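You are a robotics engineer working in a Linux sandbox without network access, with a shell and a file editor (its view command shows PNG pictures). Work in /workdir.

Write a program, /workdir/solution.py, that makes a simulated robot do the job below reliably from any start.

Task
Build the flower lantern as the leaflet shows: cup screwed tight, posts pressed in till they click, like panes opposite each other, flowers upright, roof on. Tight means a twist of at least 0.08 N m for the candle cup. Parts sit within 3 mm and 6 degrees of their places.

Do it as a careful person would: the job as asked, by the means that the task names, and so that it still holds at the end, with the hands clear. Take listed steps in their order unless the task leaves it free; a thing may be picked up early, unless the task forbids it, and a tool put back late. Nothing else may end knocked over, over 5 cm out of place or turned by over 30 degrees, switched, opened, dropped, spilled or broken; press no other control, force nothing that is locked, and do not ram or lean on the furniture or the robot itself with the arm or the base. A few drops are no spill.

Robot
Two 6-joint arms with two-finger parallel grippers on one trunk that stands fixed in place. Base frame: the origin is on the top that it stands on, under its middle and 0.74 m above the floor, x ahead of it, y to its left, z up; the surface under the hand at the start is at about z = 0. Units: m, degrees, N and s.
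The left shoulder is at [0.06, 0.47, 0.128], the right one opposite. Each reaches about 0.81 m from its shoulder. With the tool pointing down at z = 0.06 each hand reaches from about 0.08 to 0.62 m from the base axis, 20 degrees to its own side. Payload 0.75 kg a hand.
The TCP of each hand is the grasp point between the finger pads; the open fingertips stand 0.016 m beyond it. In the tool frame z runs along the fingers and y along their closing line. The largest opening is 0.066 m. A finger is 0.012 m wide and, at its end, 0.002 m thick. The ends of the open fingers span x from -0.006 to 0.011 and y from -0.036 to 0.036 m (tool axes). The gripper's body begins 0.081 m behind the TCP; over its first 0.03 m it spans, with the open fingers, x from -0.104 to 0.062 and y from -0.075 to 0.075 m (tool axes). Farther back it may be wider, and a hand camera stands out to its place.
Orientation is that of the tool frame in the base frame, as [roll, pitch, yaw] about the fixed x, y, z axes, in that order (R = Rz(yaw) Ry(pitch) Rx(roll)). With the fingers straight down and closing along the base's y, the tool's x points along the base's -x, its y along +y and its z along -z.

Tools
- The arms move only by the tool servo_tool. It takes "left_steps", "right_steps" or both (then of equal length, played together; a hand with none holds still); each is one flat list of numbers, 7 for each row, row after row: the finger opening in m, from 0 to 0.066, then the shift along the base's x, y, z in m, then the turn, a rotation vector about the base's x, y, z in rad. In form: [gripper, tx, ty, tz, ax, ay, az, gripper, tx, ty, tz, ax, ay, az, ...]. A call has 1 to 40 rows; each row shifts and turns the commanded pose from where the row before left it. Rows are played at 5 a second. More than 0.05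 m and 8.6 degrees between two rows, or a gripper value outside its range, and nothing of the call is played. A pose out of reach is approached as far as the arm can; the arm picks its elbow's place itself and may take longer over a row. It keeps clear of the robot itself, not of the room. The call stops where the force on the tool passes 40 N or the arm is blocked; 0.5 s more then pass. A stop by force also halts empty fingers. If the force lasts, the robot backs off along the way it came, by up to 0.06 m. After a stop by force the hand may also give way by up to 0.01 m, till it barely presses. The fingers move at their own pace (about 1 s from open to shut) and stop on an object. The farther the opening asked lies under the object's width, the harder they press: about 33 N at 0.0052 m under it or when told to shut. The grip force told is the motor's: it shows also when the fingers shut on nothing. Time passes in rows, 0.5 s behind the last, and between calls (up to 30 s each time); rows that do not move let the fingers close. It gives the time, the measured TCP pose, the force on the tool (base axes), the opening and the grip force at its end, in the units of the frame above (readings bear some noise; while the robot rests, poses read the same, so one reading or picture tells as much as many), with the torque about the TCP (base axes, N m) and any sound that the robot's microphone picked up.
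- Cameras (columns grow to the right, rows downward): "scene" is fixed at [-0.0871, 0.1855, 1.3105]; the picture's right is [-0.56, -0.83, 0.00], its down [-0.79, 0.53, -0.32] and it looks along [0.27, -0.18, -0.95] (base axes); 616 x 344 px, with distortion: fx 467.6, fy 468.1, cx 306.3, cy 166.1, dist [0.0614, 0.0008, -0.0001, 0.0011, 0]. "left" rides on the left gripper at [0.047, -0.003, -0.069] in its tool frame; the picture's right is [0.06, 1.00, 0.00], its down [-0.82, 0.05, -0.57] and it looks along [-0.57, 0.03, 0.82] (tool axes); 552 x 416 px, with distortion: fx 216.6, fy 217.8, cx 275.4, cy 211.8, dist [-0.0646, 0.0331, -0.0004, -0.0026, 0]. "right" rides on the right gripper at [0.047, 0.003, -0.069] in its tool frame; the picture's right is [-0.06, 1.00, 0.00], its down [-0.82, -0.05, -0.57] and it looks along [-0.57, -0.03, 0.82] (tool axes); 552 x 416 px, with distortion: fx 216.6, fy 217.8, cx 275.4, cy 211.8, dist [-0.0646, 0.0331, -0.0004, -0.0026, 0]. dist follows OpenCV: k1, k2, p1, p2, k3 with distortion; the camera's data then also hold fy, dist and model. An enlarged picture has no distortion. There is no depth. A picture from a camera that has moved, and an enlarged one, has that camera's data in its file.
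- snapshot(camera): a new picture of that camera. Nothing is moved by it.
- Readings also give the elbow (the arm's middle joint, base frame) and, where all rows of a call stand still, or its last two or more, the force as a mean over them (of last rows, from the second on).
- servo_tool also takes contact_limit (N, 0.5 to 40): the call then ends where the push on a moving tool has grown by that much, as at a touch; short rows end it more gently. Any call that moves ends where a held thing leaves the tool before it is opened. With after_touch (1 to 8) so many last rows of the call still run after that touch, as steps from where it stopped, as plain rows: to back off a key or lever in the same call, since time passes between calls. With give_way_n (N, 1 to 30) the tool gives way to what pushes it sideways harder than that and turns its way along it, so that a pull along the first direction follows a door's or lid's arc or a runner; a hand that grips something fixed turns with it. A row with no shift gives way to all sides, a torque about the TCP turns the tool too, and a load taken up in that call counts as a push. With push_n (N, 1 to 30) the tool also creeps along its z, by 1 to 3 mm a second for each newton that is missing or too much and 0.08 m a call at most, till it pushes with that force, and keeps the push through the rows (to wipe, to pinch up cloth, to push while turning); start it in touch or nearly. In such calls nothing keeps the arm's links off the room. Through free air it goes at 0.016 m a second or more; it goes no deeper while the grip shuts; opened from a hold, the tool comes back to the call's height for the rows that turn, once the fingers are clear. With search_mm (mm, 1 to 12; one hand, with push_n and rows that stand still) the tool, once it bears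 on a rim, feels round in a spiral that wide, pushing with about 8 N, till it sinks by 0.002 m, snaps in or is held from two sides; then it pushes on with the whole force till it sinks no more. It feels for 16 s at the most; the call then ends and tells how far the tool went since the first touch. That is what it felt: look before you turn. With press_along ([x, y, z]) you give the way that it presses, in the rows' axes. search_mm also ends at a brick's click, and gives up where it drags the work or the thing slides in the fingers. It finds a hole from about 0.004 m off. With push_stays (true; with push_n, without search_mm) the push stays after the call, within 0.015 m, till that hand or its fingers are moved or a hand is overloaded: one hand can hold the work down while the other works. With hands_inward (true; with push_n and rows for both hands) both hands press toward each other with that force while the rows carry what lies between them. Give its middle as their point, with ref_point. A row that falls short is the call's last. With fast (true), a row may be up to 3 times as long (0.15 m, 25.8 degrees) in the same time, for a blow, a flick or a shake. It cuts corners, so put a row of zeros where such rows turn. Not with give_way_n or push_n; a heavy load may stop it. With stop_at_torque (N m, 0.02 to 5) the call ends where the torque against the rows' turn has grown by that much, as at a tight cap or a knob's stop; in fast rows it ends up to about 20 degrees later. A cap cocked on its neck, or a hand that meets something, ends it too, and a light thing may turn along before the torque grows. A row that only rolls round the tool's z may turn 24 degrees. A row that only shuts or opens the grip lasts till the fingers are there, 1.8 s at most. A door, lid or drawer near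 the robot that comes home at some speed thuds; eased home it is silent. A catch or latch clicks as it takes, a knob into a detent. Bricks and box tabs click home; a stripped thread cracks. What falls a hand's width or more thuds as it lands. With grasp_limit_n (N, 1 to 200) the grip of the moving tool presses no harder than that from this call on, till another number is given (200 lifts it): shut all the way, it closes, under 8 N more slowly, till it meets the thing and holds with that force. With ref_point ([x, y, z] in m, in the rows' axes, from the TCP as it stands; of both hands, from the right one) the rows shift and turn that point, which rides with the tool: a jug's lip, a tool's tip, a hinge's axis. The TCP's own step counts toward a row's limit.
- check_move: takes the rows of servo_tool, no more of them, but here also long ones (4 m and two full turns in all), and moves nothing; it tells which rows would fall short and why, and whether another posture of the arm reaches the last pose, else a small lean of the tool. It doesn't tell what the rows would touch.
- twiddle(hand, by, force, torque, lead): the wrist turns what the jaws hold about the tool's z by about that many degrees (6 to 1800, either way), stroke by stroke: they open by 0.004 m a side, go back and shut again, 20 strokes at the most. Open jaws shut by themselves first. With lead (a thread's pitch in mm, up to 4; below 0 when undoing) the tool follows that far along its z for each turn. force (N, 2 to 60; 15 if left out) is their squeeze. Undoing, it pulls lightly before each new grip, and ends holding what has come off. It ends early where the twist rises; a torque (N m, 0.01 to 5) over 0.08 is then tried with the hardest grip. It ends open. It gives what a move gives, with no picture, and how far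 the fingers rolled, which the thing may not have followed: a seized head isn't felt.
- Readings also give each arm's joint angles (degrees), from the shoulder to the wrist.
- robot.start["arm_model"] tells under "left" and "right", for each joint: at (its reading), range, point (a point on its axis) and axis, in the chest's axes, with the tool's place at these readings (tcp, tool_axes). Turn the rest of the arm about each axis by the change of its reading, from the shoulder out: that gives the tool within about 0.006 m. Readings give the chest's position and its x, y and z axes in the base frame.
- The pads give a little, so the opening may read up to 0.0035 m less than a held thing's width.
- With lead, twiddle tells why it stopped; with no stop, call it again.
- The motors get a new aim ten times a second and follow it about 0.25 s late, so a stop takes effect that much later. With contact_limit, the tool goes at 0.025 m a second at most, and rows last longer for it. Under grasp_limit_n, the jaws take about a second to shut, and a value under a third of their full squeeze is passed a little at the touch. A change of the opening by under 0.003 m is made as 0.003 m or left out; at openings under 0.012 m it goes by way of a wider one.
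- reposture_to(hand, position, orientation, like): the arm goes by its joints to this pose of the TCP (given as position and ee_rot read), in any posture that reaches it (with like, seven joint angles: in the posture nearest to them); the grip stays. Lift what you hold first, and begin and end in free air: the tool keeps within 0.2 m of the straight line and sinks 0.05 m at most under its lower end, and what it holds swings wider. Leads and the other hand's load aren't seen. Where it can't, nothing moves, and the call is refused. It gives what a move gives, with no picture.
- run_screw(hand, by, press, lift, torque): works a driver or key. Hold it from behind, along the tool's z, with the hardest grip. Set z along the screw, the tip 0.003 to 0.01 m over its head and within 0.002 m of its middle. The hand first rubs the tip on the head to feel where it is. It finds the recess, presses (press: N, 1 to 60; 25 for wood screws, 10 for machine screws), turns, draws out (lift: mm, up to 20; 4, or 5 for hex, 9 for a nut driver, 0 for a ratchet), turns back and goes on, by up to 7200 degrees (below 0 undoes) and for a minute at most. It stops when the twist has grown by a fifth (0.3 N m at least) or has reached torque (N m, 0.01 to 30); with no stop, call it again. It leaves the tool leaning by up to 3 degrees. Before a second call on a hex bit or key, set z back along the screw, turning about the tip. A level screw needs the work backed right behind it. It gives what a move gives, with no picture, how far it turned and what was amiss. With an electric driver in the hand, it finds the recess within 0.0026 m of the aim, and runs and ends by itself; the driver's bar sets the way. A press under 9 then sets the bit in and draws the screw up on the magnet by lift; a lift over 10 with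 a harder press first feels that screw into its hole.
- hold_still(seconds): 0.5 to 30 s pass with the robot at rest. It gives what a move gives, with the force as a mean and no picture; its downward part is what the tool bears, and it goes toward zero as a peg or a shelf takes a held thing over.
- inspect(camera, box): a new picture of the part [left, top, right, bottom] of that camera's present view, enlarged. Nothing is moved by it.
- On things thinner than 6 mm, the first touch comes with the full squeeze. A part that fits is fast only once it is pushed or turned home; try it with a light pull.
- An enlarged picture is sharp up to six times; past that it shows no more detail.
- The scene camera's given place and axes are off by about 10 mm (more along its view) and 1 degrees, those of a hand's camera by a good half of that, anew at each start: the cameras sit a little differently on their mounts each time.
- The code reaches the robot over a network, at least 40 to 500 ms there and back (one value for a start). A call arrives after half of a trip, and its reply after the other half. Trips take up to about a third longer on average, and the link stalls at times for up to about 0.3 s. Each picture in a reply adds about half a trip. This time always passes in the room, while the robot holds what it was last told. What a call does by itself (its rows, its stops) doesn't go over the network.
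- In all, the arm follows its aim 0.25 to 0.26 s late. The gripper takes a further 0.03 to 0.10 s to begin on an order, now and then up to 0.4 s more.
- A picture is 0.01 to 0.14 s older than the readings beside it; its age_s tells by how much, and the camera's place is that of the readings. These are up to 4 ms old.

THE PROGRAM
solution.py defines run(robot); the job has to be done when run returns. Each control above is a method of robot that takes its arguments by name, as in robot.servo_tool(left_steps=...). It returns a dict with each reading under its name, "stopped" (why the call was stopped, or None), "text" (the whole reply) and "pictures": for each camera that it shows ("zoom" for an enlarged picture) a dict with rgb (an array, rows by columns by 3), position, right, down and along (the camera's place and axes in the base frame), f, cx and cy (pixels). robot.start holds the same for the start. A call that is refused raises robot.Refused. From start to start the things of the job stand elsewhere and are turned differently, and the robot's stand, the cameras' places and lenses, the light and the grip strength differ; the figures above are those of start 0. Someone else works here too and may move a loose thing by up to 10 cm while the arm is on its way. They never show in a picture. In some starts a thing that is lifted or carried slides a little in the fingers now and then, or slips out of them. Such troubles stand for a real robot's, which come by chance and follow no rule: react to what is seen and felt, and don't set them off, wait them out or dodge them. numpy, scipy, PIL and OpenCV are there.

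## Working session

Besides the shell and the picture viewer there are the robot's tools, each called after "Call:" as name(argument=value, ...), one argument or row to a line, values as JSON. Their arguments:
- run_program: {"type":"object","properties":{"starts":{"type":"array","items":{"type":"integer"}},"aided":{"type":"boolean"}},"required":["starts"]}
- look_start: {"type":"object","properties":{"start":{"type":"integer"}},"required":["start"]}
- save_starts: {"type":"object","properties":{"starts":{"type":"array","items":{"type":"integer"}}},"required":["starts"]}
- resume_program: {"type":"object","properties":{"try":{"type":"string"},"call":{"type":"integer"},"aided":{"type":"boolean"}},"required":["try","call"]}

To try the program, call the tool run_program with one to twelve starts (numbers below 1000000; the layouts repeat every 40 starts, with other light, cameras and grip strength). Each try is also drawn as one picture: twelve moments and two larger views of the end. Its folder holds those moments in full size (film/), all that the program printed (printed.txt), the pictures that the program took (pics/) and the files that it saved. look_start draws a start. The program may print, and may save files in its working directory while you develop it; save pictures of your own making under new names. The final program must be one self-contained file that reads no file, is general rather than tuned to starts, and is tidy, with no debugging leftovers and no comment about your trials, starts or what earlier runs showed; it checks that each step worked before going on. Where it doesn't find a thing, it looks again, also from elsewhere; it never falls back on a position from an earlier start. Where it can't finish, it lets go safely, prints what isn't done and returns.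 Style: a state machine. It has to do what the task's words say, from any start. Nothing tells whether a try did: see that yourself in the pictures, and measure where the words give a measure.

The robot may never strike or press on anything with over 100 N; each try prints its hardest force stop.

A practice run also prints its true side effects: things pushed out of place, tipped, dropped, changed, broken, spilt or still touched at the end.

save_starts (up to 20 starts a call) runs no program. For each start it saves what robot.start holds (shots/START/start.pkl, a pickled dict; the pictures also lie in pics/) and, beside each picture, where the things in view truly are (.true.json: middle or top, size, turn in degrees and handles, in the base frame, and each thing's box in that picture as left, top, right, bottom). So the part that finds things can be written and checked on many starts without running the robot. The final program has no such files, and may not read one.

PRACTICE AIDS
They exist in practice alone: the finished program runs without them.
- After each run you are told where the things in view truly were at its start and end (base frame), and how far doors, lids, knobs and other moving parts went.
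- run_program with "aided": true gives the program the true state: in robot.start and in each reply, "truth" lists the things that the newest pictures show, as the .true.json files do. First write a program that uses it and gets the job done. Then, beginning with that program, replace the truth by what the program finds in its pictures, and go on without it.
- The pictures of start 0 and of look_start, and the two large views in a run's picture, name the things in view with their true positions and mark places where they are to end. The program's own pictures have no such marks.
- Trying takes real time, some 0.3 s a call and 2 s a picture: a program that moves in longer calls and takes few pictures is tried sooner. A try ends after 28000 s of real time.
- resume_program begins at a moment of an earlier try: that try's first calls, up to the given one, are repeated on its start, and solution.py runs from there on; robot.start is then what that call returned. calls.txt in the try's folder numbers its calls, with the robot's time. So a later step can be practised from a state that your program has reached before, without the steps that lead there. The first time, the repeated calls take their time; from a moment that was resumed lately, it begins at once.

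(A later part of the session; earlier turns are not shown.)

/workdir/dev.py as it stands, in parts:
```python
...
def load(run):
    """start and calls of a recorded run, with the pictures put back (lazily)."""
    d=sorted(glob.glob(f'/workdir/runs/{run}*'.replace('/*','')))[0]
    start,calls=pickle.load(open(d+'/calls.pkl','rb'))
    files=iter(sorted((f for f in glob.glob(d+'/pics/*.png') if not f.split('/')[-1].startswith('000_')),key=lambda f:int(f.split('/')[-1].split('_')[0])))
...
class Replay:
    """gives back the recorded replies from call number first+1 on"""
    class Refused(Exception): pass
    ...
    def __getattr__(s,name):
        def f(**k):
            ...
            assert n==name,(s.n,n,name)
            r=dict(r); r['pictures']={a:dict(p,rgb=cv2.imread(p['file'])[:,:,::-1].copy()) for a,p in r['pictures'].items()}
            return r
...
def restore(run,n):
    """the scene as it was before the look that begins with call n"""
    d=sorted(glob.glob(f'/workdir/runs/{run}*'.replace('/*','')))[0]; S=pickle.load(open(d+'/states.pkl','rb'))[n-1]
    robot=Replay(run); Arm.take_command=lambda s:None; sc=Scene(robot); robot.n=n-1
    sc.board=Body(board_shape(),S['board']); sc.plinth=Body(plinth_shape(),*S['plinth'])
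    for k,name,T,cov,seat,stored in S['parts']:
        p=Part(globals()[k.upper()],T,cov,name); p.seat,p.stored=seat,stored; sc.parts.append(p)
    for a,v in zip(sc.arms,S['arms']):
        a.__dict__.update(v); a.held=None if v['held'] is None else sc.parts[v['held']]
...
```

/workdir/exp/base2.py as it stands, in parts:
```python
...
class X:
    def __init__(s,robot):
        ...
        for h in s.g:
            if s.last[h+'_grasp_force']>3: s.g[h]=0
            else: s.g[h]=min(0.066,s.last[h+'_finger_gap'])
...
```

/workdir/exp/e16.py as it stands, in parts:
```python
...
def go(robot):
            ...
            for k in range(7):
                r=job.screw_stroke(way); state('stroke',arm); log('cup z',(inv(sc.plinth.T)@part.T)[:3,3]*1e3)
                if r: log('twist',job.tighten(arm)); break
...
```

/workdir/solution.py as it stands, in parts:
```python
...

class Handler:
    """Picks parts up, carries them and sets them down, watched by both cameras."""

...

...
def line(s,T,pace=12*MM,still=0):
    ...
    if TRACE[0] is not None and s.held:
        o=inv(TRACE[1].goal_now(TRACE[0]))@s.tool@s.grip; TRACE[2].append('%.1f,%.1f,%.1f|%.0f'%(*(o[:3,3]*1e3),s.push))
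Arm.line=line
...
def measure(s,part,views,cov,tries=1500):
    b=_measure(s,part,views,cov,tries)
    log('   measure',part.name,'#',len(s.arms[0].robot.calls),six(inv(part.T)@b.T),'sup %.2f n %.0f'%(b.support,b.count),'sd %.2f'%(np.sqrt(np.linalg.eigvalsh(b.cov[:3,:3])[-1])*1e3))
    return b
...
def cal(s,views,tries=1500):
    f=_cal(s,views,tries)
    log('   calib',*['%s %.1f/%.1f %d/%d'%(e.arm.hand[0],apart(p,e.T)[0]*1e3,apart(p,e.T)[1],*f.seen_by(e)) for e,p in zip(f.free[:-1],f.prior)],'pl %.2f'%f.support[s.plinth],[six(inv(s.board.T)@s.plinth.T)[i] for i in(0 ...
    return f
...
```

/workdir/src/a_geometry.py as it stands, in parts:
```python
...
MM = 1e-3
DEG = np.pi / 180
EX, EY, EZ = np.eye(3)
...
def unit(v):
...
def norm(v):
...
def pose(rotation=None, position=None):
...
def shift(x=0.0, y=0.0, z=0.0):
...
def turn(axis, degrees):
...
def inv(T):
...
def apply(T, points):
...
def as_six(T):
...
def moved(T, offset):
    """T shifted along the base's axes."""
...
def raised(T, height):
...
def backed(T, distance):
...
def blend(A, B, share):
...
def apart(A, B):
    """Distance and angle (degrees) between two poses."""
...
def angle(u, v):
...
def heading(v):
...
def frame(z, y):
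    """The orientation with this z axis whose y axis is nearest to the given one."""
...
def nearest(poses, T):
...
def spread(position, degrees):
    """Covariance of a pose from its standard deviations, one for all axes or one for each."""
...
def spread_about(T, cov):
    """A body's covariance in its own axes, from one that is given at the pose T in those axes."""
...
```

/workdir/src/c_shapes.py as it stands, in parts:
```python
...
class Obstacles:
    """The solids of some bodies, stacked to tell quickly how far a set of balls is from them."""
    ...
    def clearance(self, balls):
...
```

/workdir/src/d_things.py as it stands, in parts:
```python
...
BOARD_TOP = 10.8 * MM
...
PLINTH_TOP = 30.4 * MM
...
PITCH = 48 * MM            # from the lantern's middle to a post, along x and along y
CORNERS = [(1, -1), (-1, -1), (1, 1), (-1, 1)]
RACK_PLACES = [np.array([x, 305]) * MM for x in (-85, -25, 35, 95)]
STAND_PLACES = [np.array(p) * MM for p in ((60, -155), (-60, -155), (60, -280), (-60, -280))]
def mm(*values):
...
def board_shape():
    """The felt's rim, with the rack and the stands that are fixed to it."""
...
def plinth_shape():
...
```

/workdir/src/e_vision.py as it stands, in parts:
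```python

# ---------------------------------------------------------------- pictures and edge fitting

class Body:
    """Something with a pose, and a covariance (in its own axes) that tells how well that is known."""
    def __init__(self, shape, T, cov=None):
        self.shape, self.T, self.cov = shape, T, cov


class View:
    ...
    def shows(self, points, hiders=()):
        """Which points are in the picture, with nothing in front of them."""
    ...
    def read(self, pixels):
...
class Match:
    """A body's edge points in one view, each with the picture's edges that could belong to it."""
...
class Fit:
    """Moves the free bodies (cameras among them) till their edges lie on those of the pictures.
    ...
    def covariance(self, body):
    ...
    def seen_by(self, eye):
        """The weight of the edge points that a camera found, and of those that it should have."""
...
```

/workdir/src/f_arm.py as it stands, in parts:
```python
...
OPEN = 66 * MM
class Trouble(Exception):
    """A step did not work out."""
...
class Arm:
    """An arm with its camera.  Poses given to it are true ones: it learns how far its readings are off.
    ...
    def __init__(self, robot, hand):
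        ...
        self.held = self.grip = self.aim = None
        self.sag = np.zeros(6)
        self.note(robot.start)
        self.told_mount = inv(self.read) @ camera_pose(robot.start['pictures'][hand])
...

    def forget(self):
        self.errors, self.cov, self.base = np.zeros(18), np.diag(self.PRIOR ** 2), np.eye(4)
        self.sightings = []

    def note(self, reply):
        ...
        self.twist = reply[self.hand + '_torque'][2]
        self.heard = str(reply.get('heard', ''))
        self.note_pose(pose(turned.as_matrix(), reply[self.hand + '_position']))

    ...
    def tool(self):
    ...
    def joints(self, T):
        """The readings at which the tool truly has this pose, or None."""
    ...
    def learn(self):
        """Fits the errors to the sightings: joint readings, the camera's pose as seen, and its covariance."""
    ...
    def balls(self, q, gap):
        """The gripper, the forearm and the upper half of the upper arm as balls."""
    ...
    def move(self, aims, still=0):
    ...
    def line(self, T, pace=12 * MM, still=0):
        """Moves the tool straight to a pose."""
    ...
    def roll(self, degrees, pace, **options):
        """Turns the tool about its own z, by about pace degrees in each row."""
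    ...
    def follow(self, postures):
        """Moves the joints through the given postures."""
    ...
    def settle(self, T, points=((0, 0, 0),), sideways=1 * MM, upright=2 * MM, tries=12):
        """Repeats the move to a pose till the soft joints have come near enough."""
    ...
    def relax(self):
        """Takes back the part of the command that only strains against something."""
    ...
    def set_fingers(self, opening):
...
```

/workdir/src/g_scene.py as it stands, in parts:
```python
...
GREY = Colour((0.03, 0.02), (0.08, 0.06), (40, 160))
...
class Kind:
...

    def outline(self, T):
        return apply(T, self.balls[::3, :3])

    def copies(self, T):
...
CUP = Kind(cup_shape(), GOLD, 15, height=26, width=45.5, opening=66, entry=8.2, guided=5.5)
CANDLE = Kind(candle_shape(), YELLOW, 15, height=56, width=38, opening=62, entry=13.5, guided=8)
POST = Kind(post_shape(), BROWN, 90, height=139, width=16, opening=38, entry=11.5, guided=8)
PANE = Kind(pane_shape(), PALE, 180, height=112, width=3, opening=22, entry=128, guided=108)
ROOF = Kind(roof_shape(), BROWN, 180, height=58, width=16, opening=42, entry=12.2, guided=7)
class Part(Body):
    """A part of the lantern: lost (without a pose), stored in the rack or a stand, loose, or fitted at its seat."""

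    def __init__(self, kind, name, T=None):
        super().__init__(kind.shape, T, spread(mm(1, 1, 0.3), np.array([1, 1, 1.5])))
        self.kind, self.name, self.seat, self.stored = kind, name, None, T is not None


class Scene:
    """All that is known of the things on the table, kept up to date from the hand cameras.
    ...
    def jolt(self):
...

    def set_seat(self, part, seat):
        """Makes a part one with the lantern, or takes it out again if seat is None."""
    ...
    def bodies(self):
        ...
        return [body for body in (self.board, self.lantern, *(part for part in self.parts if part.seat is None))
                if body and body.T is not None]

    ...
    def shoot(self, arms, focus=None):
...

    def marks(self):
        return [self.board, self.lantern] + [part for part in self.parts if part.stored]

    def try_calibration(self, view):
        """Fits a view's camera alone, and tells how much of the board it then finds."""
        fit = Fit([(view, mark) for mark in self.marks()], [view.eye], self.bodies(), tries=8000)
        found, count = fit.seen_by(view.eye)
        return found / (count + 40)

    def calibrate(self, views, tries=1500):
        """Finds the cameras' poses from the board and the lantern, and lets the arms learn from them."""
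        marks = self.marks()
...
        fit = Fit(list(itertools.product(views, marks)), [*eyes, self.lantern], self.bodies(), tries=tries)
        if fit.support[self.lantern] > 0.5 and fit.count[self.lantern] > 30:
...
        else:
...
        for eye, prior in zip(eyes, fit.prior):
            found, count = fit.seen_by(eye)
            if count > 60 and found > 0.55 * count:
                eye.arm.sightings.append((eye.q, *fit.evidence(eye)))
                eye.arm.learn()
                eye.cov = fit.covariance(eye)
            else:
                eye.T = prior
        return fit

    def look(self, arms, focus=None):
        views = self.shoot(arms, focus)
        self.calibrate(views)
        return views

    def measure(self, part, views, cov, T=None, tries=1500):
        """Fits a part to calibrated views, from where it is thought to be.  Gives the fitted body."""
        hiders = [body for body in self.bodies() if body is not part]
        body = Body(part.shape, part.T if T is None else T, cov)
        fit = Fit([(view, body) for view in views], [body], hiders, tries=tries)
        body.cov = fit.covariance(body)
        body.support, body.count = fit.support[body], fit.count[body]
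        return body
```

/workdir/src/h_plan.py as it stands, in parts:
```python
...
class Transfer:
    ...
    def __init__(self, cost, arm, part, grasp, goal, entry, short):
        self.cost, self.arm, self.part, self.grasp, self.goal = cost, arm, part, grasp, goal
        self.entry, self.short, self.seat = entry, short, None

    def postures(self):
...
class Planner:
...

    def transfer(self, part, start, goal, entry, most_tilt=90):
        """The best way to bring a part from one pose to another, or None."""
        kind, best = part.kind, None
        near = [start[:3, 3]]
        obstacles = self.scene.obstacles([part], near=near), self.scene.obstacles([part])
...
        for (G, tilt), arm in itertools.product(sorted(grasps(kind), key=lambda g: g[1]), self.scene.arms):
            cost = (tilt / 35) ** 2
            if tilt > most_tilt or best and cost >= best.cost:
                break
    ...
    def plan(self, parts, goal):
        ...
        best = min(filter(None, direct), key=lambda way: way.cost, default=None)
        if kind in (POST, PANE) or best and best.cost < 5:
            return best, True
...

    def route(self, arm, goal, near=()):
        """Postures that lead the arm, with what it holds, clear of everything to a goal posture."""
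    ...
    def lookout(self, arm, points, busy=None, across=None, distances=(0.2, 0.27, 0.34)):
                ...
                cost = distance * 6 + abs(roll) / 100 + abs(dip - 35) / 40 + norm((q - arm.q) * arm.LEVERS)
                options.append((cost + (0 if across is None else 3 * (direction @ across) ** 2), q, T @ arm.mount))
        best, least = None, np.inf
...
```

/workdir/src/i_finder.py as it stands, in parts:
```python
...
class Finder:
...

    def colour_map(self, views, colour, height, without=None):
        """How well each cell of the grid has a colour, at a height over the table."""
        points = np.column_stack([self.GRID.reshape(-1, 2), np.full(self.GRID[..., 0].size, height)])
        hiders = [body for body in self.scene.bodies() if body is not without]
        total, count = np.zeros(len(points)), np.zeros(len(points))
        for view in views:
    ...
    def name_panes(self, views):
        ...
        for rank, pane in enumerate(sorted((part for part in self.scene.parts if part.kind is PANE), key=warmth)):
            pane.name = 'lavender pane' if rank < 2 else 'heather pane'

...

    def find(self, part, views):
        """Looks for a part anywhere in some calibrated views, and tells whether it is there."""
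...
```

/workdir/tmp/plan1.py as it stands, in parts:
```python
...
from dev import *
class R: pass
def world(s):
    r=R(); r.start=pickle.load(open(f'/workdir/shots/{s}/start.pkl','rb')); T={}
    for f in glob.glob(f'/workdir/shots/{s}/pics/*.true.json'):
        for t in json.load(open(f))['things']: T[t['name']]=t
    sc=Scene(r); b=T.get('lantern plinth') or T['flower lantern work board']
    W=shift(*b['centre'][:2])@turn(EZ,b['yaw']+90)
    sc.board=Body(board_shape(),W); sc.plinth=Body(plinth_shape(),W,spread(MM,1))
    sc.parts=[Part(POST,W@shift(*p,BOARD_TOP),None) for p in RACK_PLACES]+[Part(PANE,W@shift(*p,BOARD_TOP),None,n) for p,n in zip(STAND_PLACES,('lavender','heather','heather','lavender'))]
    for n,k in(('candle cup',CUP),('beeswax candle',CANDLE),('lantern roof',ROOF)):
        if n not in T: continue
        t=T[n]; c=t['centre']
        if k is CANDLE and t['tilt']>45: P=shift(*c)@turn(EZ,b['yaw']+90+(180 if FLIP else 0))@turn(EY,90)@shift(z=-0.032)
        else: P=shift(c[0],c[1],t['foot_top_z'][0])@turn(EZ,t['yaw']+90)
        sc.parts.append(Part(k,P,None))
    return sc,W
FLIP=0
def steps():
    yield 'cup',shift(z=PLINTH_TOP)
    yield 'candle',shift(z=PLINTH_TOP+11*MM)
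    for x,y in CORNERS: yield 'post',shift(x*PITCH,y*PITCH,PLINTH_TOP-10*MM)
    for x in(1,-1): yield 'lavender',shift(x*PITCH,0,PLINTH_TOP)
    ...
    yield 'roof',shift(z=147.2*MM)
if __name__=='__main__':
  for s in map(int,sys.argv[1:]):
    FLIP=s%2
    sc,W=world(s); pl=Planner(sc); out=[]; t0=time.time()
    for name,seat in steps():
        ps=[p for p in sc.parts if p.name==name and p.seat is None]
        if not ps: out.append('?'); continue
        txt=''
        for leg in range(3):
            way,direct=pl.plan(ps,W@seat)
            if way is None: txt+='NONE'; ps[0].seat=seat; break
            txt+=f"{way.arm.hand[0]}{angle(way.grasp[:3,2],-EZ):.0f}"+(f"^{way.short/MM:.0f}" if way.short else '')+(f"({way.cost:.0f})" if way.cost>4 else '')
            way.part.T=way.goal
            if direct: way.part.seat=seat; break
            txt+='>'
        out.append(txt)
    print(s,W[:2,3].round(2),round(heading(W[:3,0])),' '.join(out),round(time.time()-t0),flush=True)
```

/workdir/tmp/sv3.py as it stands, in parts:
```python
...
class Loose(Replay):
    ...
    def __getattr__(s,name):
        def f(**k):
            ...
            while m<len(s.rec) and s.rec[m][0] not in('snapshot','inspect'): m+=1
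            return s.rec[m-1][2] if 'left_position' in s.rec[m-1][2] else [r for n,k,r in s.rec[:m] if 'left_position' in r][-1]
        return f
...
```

View /workdir/tmp/m.png

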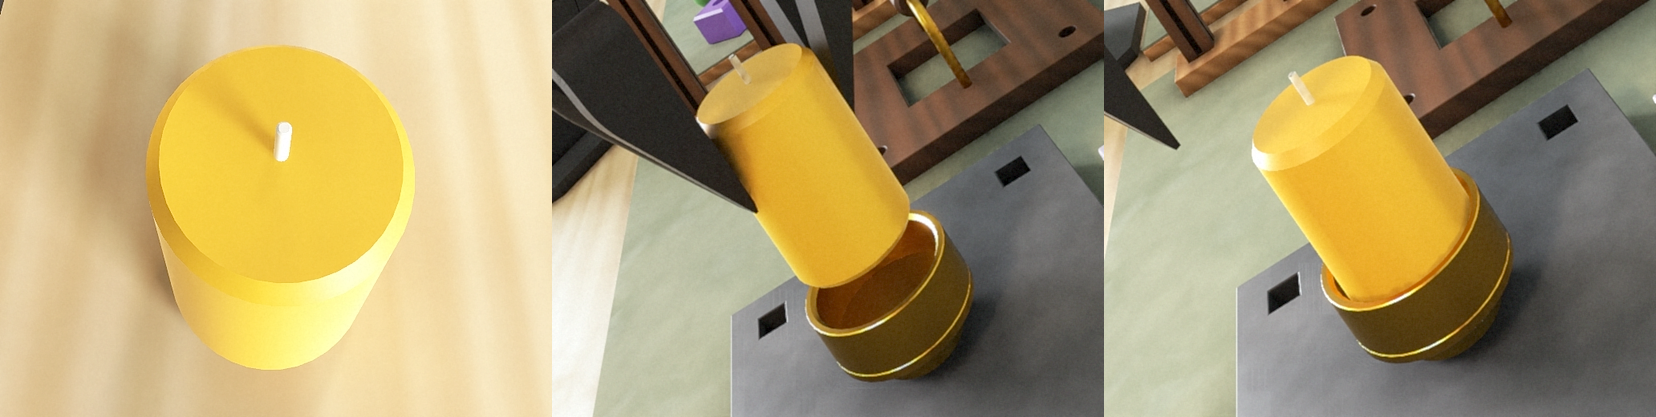

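```bash
cd /workdir && python - <<'E'
def sub(f,a,b,n=1):
    s=open(f).read(); assert a in s,(f,a); open(f,'w').write(s.replace(a,b,n))
sub('src/e_vision.py','''        self.shape, self.T, self.cov = shape, T, cov
''','''        self.shape, self.T, self.cov, self.lost = shape, T, cov, T is None
''')
sub('src/f_arm.py','''        self.heard = str(reply.get('heard', ''))
''','''        self.heard += str(reply.get('heard', ''))
''')
sub('src/f_arm.py','''        self.sag = np.zeros(6)
''','''        self.sag, self.heard = np.zeros(6), ''
''')
sub('src/g_scene.py','''                if body and body.T is not None]''','''                if body and not body.lost]''')
sub('src/g_scene.py','''    """A part of the lantern: lost (without a pose), stored in the rack or a stand, loose, or fitted at its seat."""
''','''    """A part of the lantern: lost, stored in the rack or a stand, loose, or fitted at its seat."""
''')
sub('src/g_scene.py','''        self.kind, self.name, self.seat, self.stored = kind, name, None, T is not None
''','''        self.kind, self.name, self.seat, self.store = kind, name, None, T
        self.stored = self.examined = T is not None
''')
sub('src/g_scene.py','''    def outline(self, T):''','''    def fits(self, gap):
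        """Whether fingers that have shut to this gap hold such a part."""
        return max(self.width - 5 * MM, 1 * MM) < gap < self.width + 2.5 * MM

    def outline(self, T):''')
s=open('src/g_scene.py').read()
a=s.index('    def marks(self)'); b=s.index('    def measure(')
s=s[:a]+'''    def marks(self):
        stored = [part for part in self.parts if part.stored]
        return [body for body in (self.board, self.lantern, *stored) if not body.lost]

    def try_calibration(self, view):
        """Fits a view's camera alone, and tells how much of the board it then finds."""
        fit = Fit([(view, mark) for mark in self.marks()], [view.eye], self.bodies(), tries=8000)
        found, count = fit.seen_by(view.eye)
        return found / (count + 40)

    def calibrate(self, views, tries=1500):
        """Finds the cameras' poses from the board and the lantern, and lets the arms learn from them."""
        eyes, before = list(dict.fromkeys(view.eye for view in views)), self.lantern.T
        fit = Fit(list(itertools.product(views, self.marks())), [*eyes, self.lantern], self.bodies(), tries=tries)
        if fit.support.get(self.lantern, 0) > 0.5 and fit.count[self.lantern] > 30:
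            self.lantern.cov = fit.covariance(self.lantern) + self.CREEP
        else:
            self.lantern.T = before
        for eye, prior in zip(eyes, fit.prior):
            found, count = fit.seen_by(eye)
            if count > 60 and found > 0.55 * count:
                eye.arm.sightings.append((eye.q, *fit.evidence(eye)))
                eye.arm.learn()
                eye.cov = fit.covariance(eye)
            else:
                eye.T = prior
        return fit

    def look(self, arms, focus=None):
        """New calibrated views.  What they should show plainly but do not is marked as lost."""
        views = self.shoot(arms, focus)
        self.calibrate(views)
        held = [arm.held for arm in self.arms]
        for body in self.bodies()[1:]:
            if body not in held and self.is_missing(body, views):
                body.lost = True
        return views

    def is_missing(self, body, views):
        wide = list({view.eye: view for view in reversed(views)}.values())
        if sum(len(Match(view, body, self.bodies()).at) for view in wide) < 60:
            return False
        return self.measure(body, wide, body.cov + spread(1 * MM, 1), tries=400).support < 0.35

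'''+s[b:]
open('src/g_scene.py','w').write(s)

s=open('src/i_finder.py').read()
a=s.index('    def find(self')
s=s[:a]+'''    def wick_evidence(self, T, views):
        """Positive if the top face of a candle at this pose has a pale wick in it, negative if it is seen bare."""
        ring = np.array([(turn(EZ, about) @ shift(1))[:3, 3] for about in range(0, 360, 15)])
        face = apply(T, ring * 12 * MM + mm(0, 0, 55.5))
        middle = apply(T, np.vstack([ring * radius * MM + mm(0, 0, 57.5) for radius in (0, 0.7, 1.4, 2.1, 2.8)]))
        evidence = []
        for view in views:
            sight = view.eye.T[:3, 3] - face.mean(0)
            if unit(sight) @ T[:3, 2] > 0.3 and view.focal[0] / norm(sight) > 2 / MM and view.shows(middle).all():
                evidence.append(0.7 - np.sort(view.colours(middle)[:, 2])[3] / np.median(view.colours(face)[:, 2]))
        return sum(evidence)

    def best_fit(self, part, poses, views):
        """The best of the fits that begin at some poses, or None if none shows the part's edges and colour."""
        kind, best = part.kind, None
        middle = shift(z=kind.height / 2)
        doubt = spread_about(middle, spread(4 * MM, np.array([3, 3, 7]) if kind is ROOF else 10))
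        inside = 0.7 * kind.outline(inv(middle))
        for T in poses:
            place = (T @ middle)[None, :3, 3]
            near = sorted((view for view in views if view.shows(place)[0]),
                          key=lambda view: norm(view.eye.T[:3, 3] - place) / view.focal[0])[:4]
            seen = self.scene.measure(part, near, doubt, T, tries=800)
            if seen.count > 20 and seen.support > 0.55:
                points = apply(seen.T @ middle, inside)
                colours = np.vstack([view.colours(points)[view.shows(points)] for view in near])
                fill = kind.colour.likeness(colours).mean()
                seen.score = seen.support + min(fill, 0.4) + 0.06 * (seen.T[2, 2] > 0.98)
                if fill > 0.2 and (best is None or seen.score > best.score):
                    best = seen
        return best

    def find(self, body, views):
        """Looks for a lost thing anywhere in some calibrated views."""
        if body is self.scene.lantern:
            return self.find_lantern(views)
        kind = body.kind
        radius = np.linalg.norm(kind.balls[:, :3] - EZ * kind.height / 2, axis=1).max()
        likeness = self.colour_map(views, kind.colour, 28 * MM if kind in (CUP, CANDLE) else 18 * MM)
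        poses = [T for spot in self.spots(likeness, 0.8 * radius) for T in self.resting_poses(kind, spot)]
        seen = self.best_fit(body, poses + [T for T in (body.T, body.store) if T is not None], views)
        if seen:
            body.T, body.cov, body.lost = seen.T, spread(2 * MM, 3), False
            body.stored = body.examined = False

    def find_lantern(self, views):
        lantern = self.scene.lantern
        spots = [lantern.T[:2, 3], *self.spots(self.colour_map(views, GREY, PLINTH_TOP), 65 * MM)]
        doubt = spread(mm(10, 10, 0.02), np.array([0.01, 0.01, 7]))
        fits = [self.scene.measure(lantern, views, doubt, pose(lantern.T[:3, :3], (*spot, 0)) @ turn(EZ, about))
                for spot in spots for about in range(-45, 45, 15)]
        best = max(fits, key=lambda seen: seen.support * (seen.count > 100))
        if best.support > 0.6 and best.count > 100:
            lantern.T, lantern.lost = best.T, False
            self.scene.jolt()

    def examine(self, part, views):
        """Settles how a part lies, from close views."""
        kind = part.kind
        spot = apply(part.T, EZ * kind.height / 2)[:2]
        seen = self.best_fit(part, [part.T, *self.resting_poses(kind, spot)], views)
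        if not seen:
            part.lost = True
            raise Trouble(f'the {part.name} is not seen from near by')
        part.T, part.cov, part.examined = seen.T, spread(1.5 * MM, 2.5), True
        if kind is CANDLE:
            flipped = part.T @ shift(z=55 * MM) @ turn(EX, 180)
            evidence = self.wick_evidence(part.T, views) - self.wick_evidence(flipped, views)
            if abs(evidence) < 0.1:
                part.examined = False
                raise Trouble('the wick is not seen')
            part.T = part.T if evidence > 0 else flipped
'''
s=s.replace('def colour_map(self, views, colour, height, without=None):','def colour_map(self, views, colour, height):').replace('''        hiders = [body for body in self.scene.bodies() if body is not without]
        total''','''        hiders = self.scene.bodies()
        total''')
open('src/i_finder.py','w').write(s)

# planner: explicit goals
sub('src/h_plan.py','''    def transfer(self, part, start, goal, entry, most_tilt=90):
        """The best way to bring a part from one pose to another, or None."""
        kind, best = part.kind, None
''','''    def transfer(self, part, start, goal, entry, most_tilt=90):
        """The best way to bring a part from one pose to another, or None."""
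        kind, best = part.kind, None
''')
sub('src/h_plan.py','''        goals, known = kind.copies(goal), {}
''','''        goals, known = kind.copies(goal), {}
        if kind.is_started(start, goal):
            goals = [nearest(goals, start)]
''')
sub('src/g_scene.py','''    def outline(self, T):''','''    def is_started(self, T, goal):
        """Whether a part at pose T is in its seat, though maybe not home."""
        x, y, z = apply(inv(goal), T[:3, 3])
        return np.hypot(x, y) < 4 * MM and z < self.guided and T[2, 2] > 0.99

    def outline(self, T):''')
sub('src/h_plan.py','''        if kind in (POST, PANE) or best and best.cost < 5:''','''        if kind in (POST, PANE) or best and (best.cost < 5 or kind.is_started(best.part.T, goal)):''')
sub('src/h_plan.py','3 * (direction @ across) ** 2','4 * (direction @ across) ** 2')
sub('src/h_plan.py','''        self.entry, self.short, self.seat = entry, short, None
''','''        self.entry, self.short, self.seat, self.origin = entry, short, None, part.T
''')
E
cat > src/j_hands.py <<'E'


# ---------------------------------------------------------------- handling

class Handler:
    """Picks parts up, carries them and sets them down, watched by both cameras."""

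    def __init__(self, scene, planner):
        self.scene, self.planner = scene, planner

    def travel(self, arm, q, near=()):
        if q is None:
            raise Trouble(f'the {arm.hand} arm does not reach there')
        route = self.planner.route(arm, q, near)
        other = self.scene.other(arm)
        if route is None and not other.held:
            aside = self.planner.route(other, self.planner.home(other))
            if aside:
                other.follow(aside)
                route = self.planner.route(arm, q, near)
        if route is None:
            raise Trouble(f'the {arm.hand} arm finds no free way')
        arm.follow(route)

    def park(self, arm):
        home = self.planner.home(arm)
        if np.abs(home - arm.q).max() > 3 * DEG:
            self.travel(arm, home)

    def watch(self, arm, points, busy=None, across=None):
        """Brings an empty hand to where it sees some points, or out of the way if there is no such place."""
        q = self.planner.lookout(arm, points, busy, across)
        arm.opening = OPEN
        self.travel(arm, self.planner.home(arm) if q is None else q)

    def locate(self, part, views):
        """Corrects the pose of a part that is not in a hand."""
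        seen = self.scene.measure(part, views, part.cov)
        if seen.support < 0.5:
            part.lost = True
            raise Trouble(f'the {part.name} is not where it was')
        part.T = seen.T

    def pick(self, way):
        """Takes hold of a part, after a last look at it."""
        arm, part, kind = way.arm, way.part, way.part.kind
        arm.opening = kind.opening
        self.travel(arm, arm.joints(backed(part.T @ way.grasp, APPROACH)), [part.T[:3, 3]])
        self.locate(part, self.scene.look([arm], kind.outline(part.T)))
        self.scene.insist()
        T = part.T @ way.grasp
        arm.line(backed(T, APPROACH / 2))
        arm.settle(backed(T, APPROACH / 2), sideways=2.5 * MM, upright=4 * MM)
        arm.line(T, pace=8 * MM)
        arm.settle(T, [mm(0, 0, 10), mm(0, 0, -30)], sideways=1.3 * MM)
        arm.set_fingers(0.0)
        if not kind.fits(arm.gap):
            part.lost = True
            raise Trouble(f'the fingers missed the {part.name}')
        grip = inv(arm.tool) @ part.T
        grip[1, 3] -= apply(grip, apply(way.grasp, PAD))[1]
        arm.held, arm.grip, arm.heard, part.stored = part, grip, '', False

    def sense_grip(self, arm, views):
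        """Measures how an arm holds its part.  Between the pads a part can mainly slide and swivel."""
        part, best = arm.held, None
        rolling = 4 if part.kind is ROOF else 1
        for slid in (1, 2.5, 6):
            doubt = spread(mm(2 * slid, 0.7, 2 * slid), np.array([rolling, 2.5 * slid, 1]))
            seen = self.scene.measure(part, views, spread_about(inv(arm.grip) @ shift(*PAD), doubt), tries=4000)
            best = seen if best is None or seen.support > best.support + 0.03 else best
            if best.support > 0.72:
                break
        if best.support < 0.45:
            raise Trouble(f'the {part.name} is not seen in the hand')
        arm.grip = inv(arm.tool) @ best.T

    def tool_for(self, arm, T):
        return T @ inv(arm.grip)

    def bearing(self, arm):
        """The points of the held part that meet the lantern first, in the tool's frame."""
        points = {PANE: mm((0, -43, 0), (0, 43, 0)), ROOF: mm((48, 48, 0), (-48, -48, 0))}
        return apply(arm.grip, points.get(arm.held.kind, np.zeros((1, 3))))

    def goal(self, way):
        """The goal of a transfer; one on the lantern goes with the lantern."""
        return way.goal if way.seat is None else self.scene.lantern.T @ way.seat

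    def height(self, way):
        """How far the held part's foot is above that of its goal."""
        return (way.arm.tool @ way.arm.grip)[2, 3] - self.goal(way)[2, 3]

    def lead_to(self, way, height, pace=12 * MM):
        way.arm.line(self.tool_for(way.arm, raised(self.goal(way), height)), pace)

    def sense(self, way):
        """Looks with both cameras at the held part and at its goal."""
        arm, kind = way.arm, way.part.kind
        entry = raised(self.goal(way), max(way.entry - 12 * MM, 0))
        focus = np.vstack([kind.outline(arm.tool @ arm.grip), kind.outline(entry)])
        views = self.scene.look([arm, self.scene.other(arm)], focus)
        self.scene.insist()
        self.sense_grip(arm, views)

    def hover(self, way, height, sideways, upright):
        T = self.tool_for(way.arm, raised(self.goal(way), height))
        return way.arm.settle(T, self.bearing(way.arm), sideways, upright)

    def carry_over(self, way, turned_view):
        """Brings the held part to just over its first touch, and measures how it lies in the hand."""
        arm, height = way.arm, way.entry + HOVER
        over = raised(self.goal(way), height)
        across = unit((turn(EZ, turned_view) @ over @ way.grasp)[:3, 0] * (1, 1, 0))
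        self.watch(self.scene.other(arm), way.part.kind.outline(over), way.postures() + [arm.q], across)
        self.travel(arm, arm.joints(self.tool_for(arm, over)))
        for _ in range(3):
            self.hover(way, height, 2 * MM, 4 * MM)
            before = arm.grip
            self.sense(way)
            distance, turned = apart(before, arm.grip)
            if distance < 3 * MM and turned < 3:
                break

    def sink(self, way, floor, pace=3 * MM, light=7.0, firm=15.0):
        """Lowers the held part to a height, in steps that keep it in line.  Tells whether it got there."""
        heights = []
        for _ in range(60):
            heights.append(self.height(way))
            stalled = len(heights) > 2 and heights[-3] - heights[-1] < 1 * MM
            if heights[-1] <= floor or way.arm.push > (light if stalled else firm):
                break
            self.lead_to(way, heights[-1] - min(pace, max(heights[-1] - floor, 3 * MM)))
        return heights[-1] <= floor

    def rub(self, way):
        """Swings the held part to and fro over the rim that it bears on.  Tells whether it dropped in."""
        arm, axes, rim = way.arm, self.goal(way)[:3, :3].T, self.height(way)
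        directions = [axes[1], -axes[1]] + ([] if way.part.kind is PANE else [axes[0], -axes[0]])
        middle = raised(arm.aim, -2 * MM)
        for reach, direction in itertools.product(mm(3.5, 6, 8.5), directions):
            arm.move([blend(arm.aim, moved(middle, direction * reach), k / 5) for k in range(1, 6)])
            if self.height(way) < rim - 1.5 * MM:
                return True
        arm.move([middle])
        return False

    def enter(self, way):
        """Starts the held part into its place; where it stays on the rim, lifts it, looks and tries again."""
        kind = way.part.kind
        for _ in range(3):
            self.hover(way, kind.entry + 5 * MM, 0.7 * MM, 3 * MM)
            for _ in range(3):
                if self.sink(way, kind.guided):
                    return
                if not self.rub(way):
                    break
            way.arm.relax()
            self.lead_to(way, kind.entry + 8 * MM)
            self.scene.jolt()
            self.sense(way)
        raise Trouble(f'the {way.part.name} does not go into its place')

    def press(self, way):
        """Presses a post till it clicks, or till it slides in the fingers."""
        arm = way.arm
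        for _ in range(30):
            if 'snap' in arm.heard or arm.push > 35 or self.height(way) < -12 * MM:
                break
            self.lead_to(way, self.height(way) - 3 * MM)

    def screw_stroke(self, way):
        """Takes the cup anew and turns it clockwise as far as the wrist goes.  Tells whether it met resistance."""
        arm, cup, lantern = way.arm, way.part, self.scene.lantern
        self.let_go(arm)
        arm.roll(-160 - arm.q[5] / DEG * arm.kin.sense, pace=8, still=1)
        self.scene.jolt()
        self.locate(cup, self.scene.look([arm, self.scene.other(arm)], CUP.outline(cup.T)))
        self.scene.insist()
        if not CUP.is_started(cup.T, self.goal(way)):
            raise Trouble('the cup is not on its stud')
        height = np.clip(cup.T[2, 3], PLINTH_TOP, PLINTH_TOP + 4 * MM)
        middle = apply(lantern.T, EZ * (height + 24 * MM))
        arm.settle(pose(frame(-EZ, arm.tool[:3, 1]), middle), sideways=0.7 * MM, upright=2.5 * MM)
        arm.set_fingers(0.0)
        arm.held, arm.grip = cup, inv(arm.tool) @ cup.T
        for _ in range(8):
            if arm.push > 5:
                break
            arm.line(raised(arm.tool, -3 * MM))
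        for _ in range(4):
            if arm.roll(79, pace=2, stop_at_torque=0.1)['stopped'] or arm.twist > 0.2:
                return True
        return False

    def tighten(self, arm):
        """Turns the cup on by degrees till the wrist feels a twist well over the one asked.  Gives that twist."""
        for _ in range(10):
            if arm.twist >= FIRM_TWIST:
                break
            arm.roll(0.8, pace=2)
        return arm.twist

    def let_go(self, arm):
        part = arm.held
        arm.relax()
        part.T, part.cov = arm.tool @ arm.grip, spread(2 * MM, 2)
        arm.set_fingers(part.kind.opening)
        arm.held = None

    def back_off(self, arm):
        arm.line(backed(arm.tool, APPROACH + 5 * MM), pace=8 * MM)
E
cat > src/k_job.py <<'E'


# ---------------------------------------------------------------- the job

# The leaflet's steps in their order: the part, and its seat on the plinth.
STEPS = [('cup', shift(z=PLINTH_TOP)),
         ('candle', shift(z=PLINTH_TOP + 12.7 * MM)),
         *(('post', shift(x * PITCH, y * PITCH, 19 * MM)) for x, y in CORNERS),
         *(('lavender pane', shift(x * PITCH, 0, PLINTH_TOP)) for x in (1, -1)),
         *(('heather pane', shift(0, y * PITCH, PLINTH_TOP) @ turn(EZ, 90)) for y in (1, -1)),
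         ('roof', shift(z=145.8 * MM))]


class Job:
    """The state machine.  Each state is a method that gives the next one, or None at the end."""

    MOST_SETBACKS = 9    # within one step

    def __init__(self, robot):
        self.robot, self.scene = robot, Scene(robot)
        self.planner = Planner(self.scene)
        self.finder, self.hands = Finder(self.scene, self.planner), Handler(self.scene, self.planner)
        self.steps = list(STEPS)
        self.surveyed, self.setbacks = False, 0
        self.way, self.carries, self.twist = None, 0, 0.0

    def run(self):
        state = self.survey
        while state:
            try:
                state = state()
            except (Trouble, self.robot.Refused) as trouble:
                print(f'Setback in "{state.__name__}": {trouble}')
                self.setbacks += 1
                state = self.recover if self.setbacks <= self.MOST_SETBACKS else self.give_up
        print('Not done: ' + ', '.join(name for name, _ in self.steps) if self.steps else 'The lantern is built.')

    # -- looking

    def survey(self):
        views = self.finder.survey(self.setbacks)
        self.surveyed = True
        for part in self.scene.missing():
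            self.finder.find(part, views)
        return self.choose

    def search(self):
        """Looks for what is lost from one lookout after the other, beginning near its last place."""
        scene, views = self.scene, []
        last = next((body.T[:3, 3] for body in scene.missing() if body.T is not None), scene.board.T[:3, 3])
        lookouts = [(arm, *lookout) for arm in scene.arms if not arm.held
                    for lookout in self.finder.lookouts(arm, self.setbacks + 1)]
        for arm, _, q in sorted(lookouts, key=lambda look: norm(look[1] - last) + norm(look[0].kin.shoulder - last)):
            self.hands.park(scene.other(arm))
            arm.opening = OPEN
            self.hands.travel(arm, q)
            views += scene.look([arm])
            for body in scene.missing() if len(views) > 2 else ():
                self.finder.find(body, views)
            if not scene.missing():
                return self.choose
        scene.insist()

    def examine(self, part):
        """Looks at a loose part from near by, along it and across it."""
        arm = min(self.scene.arms, key=lambda arm: norm(arm.kin.shoulder - part.T[:3, 3]))
        self.hands.park(self.scene.other(arm))
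        along, views = heading(part.T[:3, 2]) + 25 * self.setbacks, []
        points = part.kind.outline(part.T)
        for about in (along, along + 90):
            self.hands.watch(arm, points, across=turn(EZ, about)[:3, 0])
            views += self.scene.look([arm], points + 0.6 * (points - points.mean(0)))
        self.finder.examine(part, views)

    # -- one step

    def choose(self):
        """Plans the next transfer."""
        if not self.steps:
            return self.finish
        if self.scene.missing():
            return self.search
        if self.way and self.way.arm.held:
            return self.carry
        name, seat = self.steps[0]
        goal = self.scene.lantern.T @ seat
        parts = [part for part in self.scene.parts if part.name == name and part.seat is None]
        parts = [part for part in parts if part.kind.is_started(part.T, goal)] or parts
        for part in parts:
            if not part.examined:
                self.examine(part)
        self.way, direct = self.planner.plan(parts, goal)
        if self.way is None:
            parts[0].examined = False
            raise Trouble(f'no hand can take the {name}')
        if direct:
            self.way.seat = inv(self.scene.lantern.T) @ self.way.goal
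        return self.fetch

    def fetch(self):
        way = self.way
        self.hands.park(self.scene.other(way.arm))
        self.hands.pick(way)
        self.carries = 0
        if way.part.kind.is_started(way.part.T, way.goal):
            return self.fasten
        way.arm.line(raised(way.arm.tool, LIFT), pace=8 * MM)
        return self.carry

    def carry(self):
        self.carries += 1
        self.hands.carry_over(self.way, turned_view=(0, 30, -30)[(self.carries - 1) % 3])
        return self.set_down if self.way.seat is None else self.insert

    def set_down(self):
        """Puts the part down on the way, to take it anew."""
        way = self.way
        self.hands.sink(way, -6 * MM)
        self.hands.let_go(way.arm)
        self.hands.back_off(way.arm)
        return self.choose

    def insert(self):
        self.hands.enter(self.way)
        return self.fasten

    def fasten(self):
        return {CUP: self.screw, POST: self.press}.get(self.way.part.kind, self.lower)

    def screw(self):
        way = self.way
        self.hands.sink(way, 2 * MM)
        self.twist = 0.0
        for _ in range(8):
            if self.hands.screw_stroke(way):
                self.twist = self.hands.tighten(way.arm)
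                if self.twist >= FIRM_TWIST:
                    break
        return self.check

    def press(self):
        self.hands.press(self.way)
        return self.check

    def lower(self):
        way = self.way
        self.hands.sink(way, way.short or -3 * MM, pace=8 * MM if way.part.kind is PANE else 3 * MM)
        return self.check

    def check(self):
        """Lets go, and sees whether the part sits as it should."""
        way, scene = self.way, self.scene
        arm, part, kind = way.arm, way.part, way.part.kind
        self.hands.let_go(arm)
        self.hands.back_off(arm)
        scene.jolt()
        dropped = raised(part.T, self.hands.goal(way)[2, 3] - part.T[2, 3])
        views = scene.look([arm, scene.other(arm)], kind.outline(self.hands.goal(way)), doubted=part)
        fits = [scene.measure(part, views, part.cov, T) for T in (part.T, dropped)]
        part.T = max(fits, key=lambda seen: seen.support).T
        self.hands.locate(part, views)
        scene.insist()
        goal = self.hands.goal(way)
        if norm(part.T[:3, 3] - goal[:3, 3]) > 2.2 * MM or angle(part.T[:3, 2], EZ) > 4:
            raise Trouble(f'the {part.name} is not home')
        if kind is CUP and self.twist < FIRM_TWIST:
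            raise Trouble('the cup is not tight')
        if kind is POST and 'snap' not in arm.heard:
            raise Trouble('the post has not clicked')
        if kind is CANDLE and self.finder.wick_evidence(part.T, views) < -0.1:
            part.examined = False
            raise Trouble('the wick is not up')
        scene.set_seat(part, way.seat)
        print(f'The {part.name} is in place.')
        self.steps.pop(0)
        self.way, self.setbacks = None, 0
        return self.choose

    def finish(self):
        for arm in self.scene.arms:
            self.hands.park(arm)

    # -- setbacks

    def recover(self):
        """Brings the hand that was at work into free air, with its part if it still has it."""
        if not self.surveyed:
            return self.survey
        way = self.way
        if way and way.arm.held:
            arm, part = way.arm, way.part
            arm.relax()
            arm.set_fingers(0.0)
            if not part.kind.fits(arm.gap):
                arm.held, part.lost = None, True
            elif way.seat is not None and part.kind.is_started(arm.tool @ arm.grip, self.hands.goal(way)):
                return self.check
            else:
                self.hands.lift_clear(way)
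                if self.carries >= 3:
                    self.way, self.carries = self.planner.way_back(way), 0
                return self.choose
        for arm in self.scene.arms:
            self.hands.withdraw(arm, way)
        return self.choose

    def give_up(self):
        """Sets down what is held and leaves the hands clear, as far as that can be done."""
        def set_down():
            self.hands.lift_clear(self.way)
            self.way = self.planner.way_back(self.way)
            self.hands.carry_over(self.way, 0)

        def let_go():
            self.hands.lower_till_touch(self.way.arm)
            self.hands.let_go(self.way.arm)

        actions = [set_down, let_go] if self.way and self.way.arm.held else []
        for arm in self.scene.arms if self.surveyed else ():
            actions += [functools.partial(self.hands.withdraw, arm, self.way), functools.partial(self.hands.park, arm)]
        for action in actions:
            try:
                action()
            except (Trouble, self.robot.Refused) as trouble:
                print(f'While giving up: {trouble}')


def run(robot):
    Job(robot).run()
E
cat >> src/j_hands.py <<'E'

    def lift_clear(self, way):
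        """Raises the held part over all that it may be between."""
        arm = way.arm
        foot = way.part.kind.outline(arm.tool @ arm.grip)[:, 2].min()
        clear = self.goal(way)[2, 3] + way.entry + HOVER + 10 * MM
        arm.line(raised(arm.tool, max(clear - foot, 10 * MM)), pace=8 * MM)

    def lower_till_touch(self, arm):
        for _ in range(80):
            if arm.push > 10:
                break
            arm.line(raised(arm.tool, -5 * MM))

    def withdraw(self, arm, way):
        """Opens an empty hand, and draws it back if it is close to something."""
        arm.relax()
        arm.set_fingers(max(arm.opening, way.part.kind.opening if way and way.arm is arm else 0))
        obstacles = Obstacles([body for body in (self.scene.lantern, *self.scene.parts)
                               if body.T is not None and getattr(body, 'seat', None) is None])
        if obstacles.clearance(arm.balls(arm.q, arm.gap)) < 15 * MM:
            self.back_off(arm)
E
python - <<'E'
import os; os.chdir('/workdir')
def sub(f,a,b,n=1):
    s=open(f).read(); assert a in s,(f,a); open(f,'w').write(s.replace(a,b,n))
sub('src/j_hands.py','''class Handler:''','''FIRM_TWIST = 0.2    # N m as the wrist reads it: the twist asked for, the joint's friction and a margin


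class Handler:''')
sub('src/g_scene.py','''    def look(self, arms, focus=None):
        """New calibrated views.  What they should show plainly but do not is marked as lost."""
        views = self.shoot(arms, focus)
        self.calibrate(views)
        held = [arm.held for arm in self.arms]
        for body in self.bodies()[1:]:
            if body not in held and self.is_missing(body, views):
                body.lost = True
        return views
''','''    def look(self, arms, focus=None, doubted=None):
        """New calibrated views.  What they should show plainly but do not is marked as lost."""
        views = self.shoot(arms, focus)
        self.calibrate(views)
        exempt = [self.board, doubted, *(arm.held for arm in self.arms)]
        for body in self.bodies():
            if body not in exempt and self.is_missing(body, views):
                body.lost = True
        return views

    def missing(self):
        return [body for body in (self.lantern, *self.parts) if body.lost]

    def insist(self):
        """Nothing goes on while something may be anywhere."""
        for body in self.missing():
            raise Trouble(f"the {'plinth' if body is self.lantern else body.name} is not to be seen")
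''')
sub('src/h_plan.py','''    def route(self''','''    def way_back(self, way):
        """The transfer that puts a held part down again: into its store, or at a free place."""
        arm, part = way.arm, way.part
        grasp, obstacles = inv(arm.grip), self.scene.obstacles([part])
        entry, places = (0, self.rests(part)) if part.store is None else (16 * MM, [part.store])
        options = [(self.place_cost(arm, part.kind, T @ grasp, entry, obstacles)[0], T)
                   for place in places for T in part.kind.copies(place)]
        cost, goal = min(options, key=lambda option: option[0], default=(np.inf, None))
        return way if cost == np.inf else Transfer(cost, arm, part, grasp, goal, entry, 0)

    def route(self''')
sub('src/h_plan.py','self.entry, self.short, self.seat, self.origin = entry, short, None, part.T','self.entry, self.short, self.seat = entry, short, None')
sub('src/k_job.py','views += self.scene.look([arm], points + 0.6 * (points - points.mean(0)))','views += self.scene.look([arm], points + 0.6 * (points - points.mean(0)), doubted=part)')
sub('src/j_hands.py','self.locate(part, self.scene.look([arm], kind.outline(part.T)))','self.locate(part, self.scene.look([arm], kind.outline(part.T), doubted=part))')
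sub('src/j_hands.py','self.locate(cup, self.scene.look([arm, self.scene.other(arm)], CUP.outline(cup.T)))','self.locate(cup, self.scene.look([arm, self.scene.other(arm)], CUP.outline(cup.T), doubted=cup))')
E
cat > exp/devlib.py <<'E'


# ---------------------------------------------------------------- DEV
import pickle,time,copy,traceback
np.set_printoptions(precision=2,suppress=True,linewidth=200)
T0=time.time()
LOGF=open('log.txt','w'); R=[None]
def log(*a): print(*a,file=LOGF,flush=True)
def N(): return '#%d'%len(R[0].calls)
def six(T): return (as_six(T)*[1e3,1e3,1e3,57.3,57.3,57.3]).round(1).tolist()
class Rec:
    def __init__(s,robot): s.r=robot; s.start=robot.start; s.Refused=robot.Refused; s.calls=[]; s.last=robot.start
    def __getattr__(s,name):
        def f(**k):
            try: r=getattr(s.r,name)(**k)
            except s.Refused as e: s.calls.append((name,k,dict(refused=str(e),pictures={}))); raise
            c=dict(r); c['pictures']={n:{a:b for a,b in p.items() if a!='rgb'} for n,p in r.get('pictures',{}).items()}
            s.calls.append((name,k,c))
            if 'time' in r and 'left_position' in r: s.last=r
            extra=[(a,b) for a,b in r.items() if a in('heard',) or 'reach' in a or 'short' in a]
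            if r.get('stopped') or extra: log('   ',N(),name,'STOP '+str(r.get('stopped'))[:200] if r.get('stopped') else '',str(extra)[:150])
            return r
        return f
    def save(s): pickle.dump((s.start,s.calls),open('calls.pkl','wb')); pickle.dump(STATES,open('states.pkl','wb')); log('cpu',round(time.process_time()),'wall',round(time.time()-T0))
def wrap(cls,name,after=None,before=None):
    f=getattr(cls,name)
    @functools.wraps(f)
    def g(s,*a,**k):
        if before: before(s,*a,**k)
        r=f(s,*a,**k)
        if after: after(r,s,*a,**k)
        return r
    setattr(cls,name,g)
TRACE=[None,None,[]]
def _trace(r,s,*a,**k):
    if TRACE[0] is not None and s.held:
        o=inv(TRACE[1].goal(TRACE[0]))@s.tool@s.grip; TRACE[2].append('%.1f,%.1f,%.1f|%.0f'%(*(o[:3,3]*1e3),s.push))
wrap(Arm,'play',_trace)
def traced(name):
    f=getattr(Handler,name)
    def g(s,way,*a,**k):
        TRACE[:]=[way,s,[]]; r='exc'
        try: r=f(s,way,*a,**k); return r
        finally: log('  ',name,N(),r,' '.join(TRACE[2][-2 if name=='hover' else 0:]),'(%d)'%len(TRACE[2])); TRACE[0]=None
    setattr(Handler,name,g)
for n in('sink','press','hover','rub'): traced(n)
QUIET=[0]
def quiet(cls,name):
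    f=getattr(cls,name)
    def g(*a,**k):
        QUIET[0]+=1
        try: return f(*a,**k)
        finally: QUIET[0]-=1
    setattr(cls,name,g)
quiet(Finder,'best_fit'); quiet(Finder,'find_lantern'); quiet(Finder,'survey')
_measure=Scene.measure
def measure(s,part,views,cov,T=None,tries=1500):
    T0=part.T if T is None else T; b=_measure(s,part,views,cov,T,tries)
    if not QUIET[0] and (tries!=400 or b.support<0.55): log('   measure' if tries!=400 else '   LOW',getattr(part,'name','lantern'),N(),six(inv(T0)@b.T),'sup %.2f n %.0f'%(b.support,b.count))
    return b
Scene.measure=measure
wrap(Scene,'calibrate',lambda f,s,*a,**k:QUIET[0] or log('   calib',N(),*['%s %.1f/%.1f %d/%d'%(e.arm.hand[0],apart(p,e.T)[0]*1e3,apart(p,e.T)[1],*f.seen_by(e)) for e,p in zip(f.free[:-1],f.prior)],'pl %.2f'%f.support.get(s.lantern,0),[six(inv(s.board.T)@s.lantern.T)[i] for i in(0,1,5)]))
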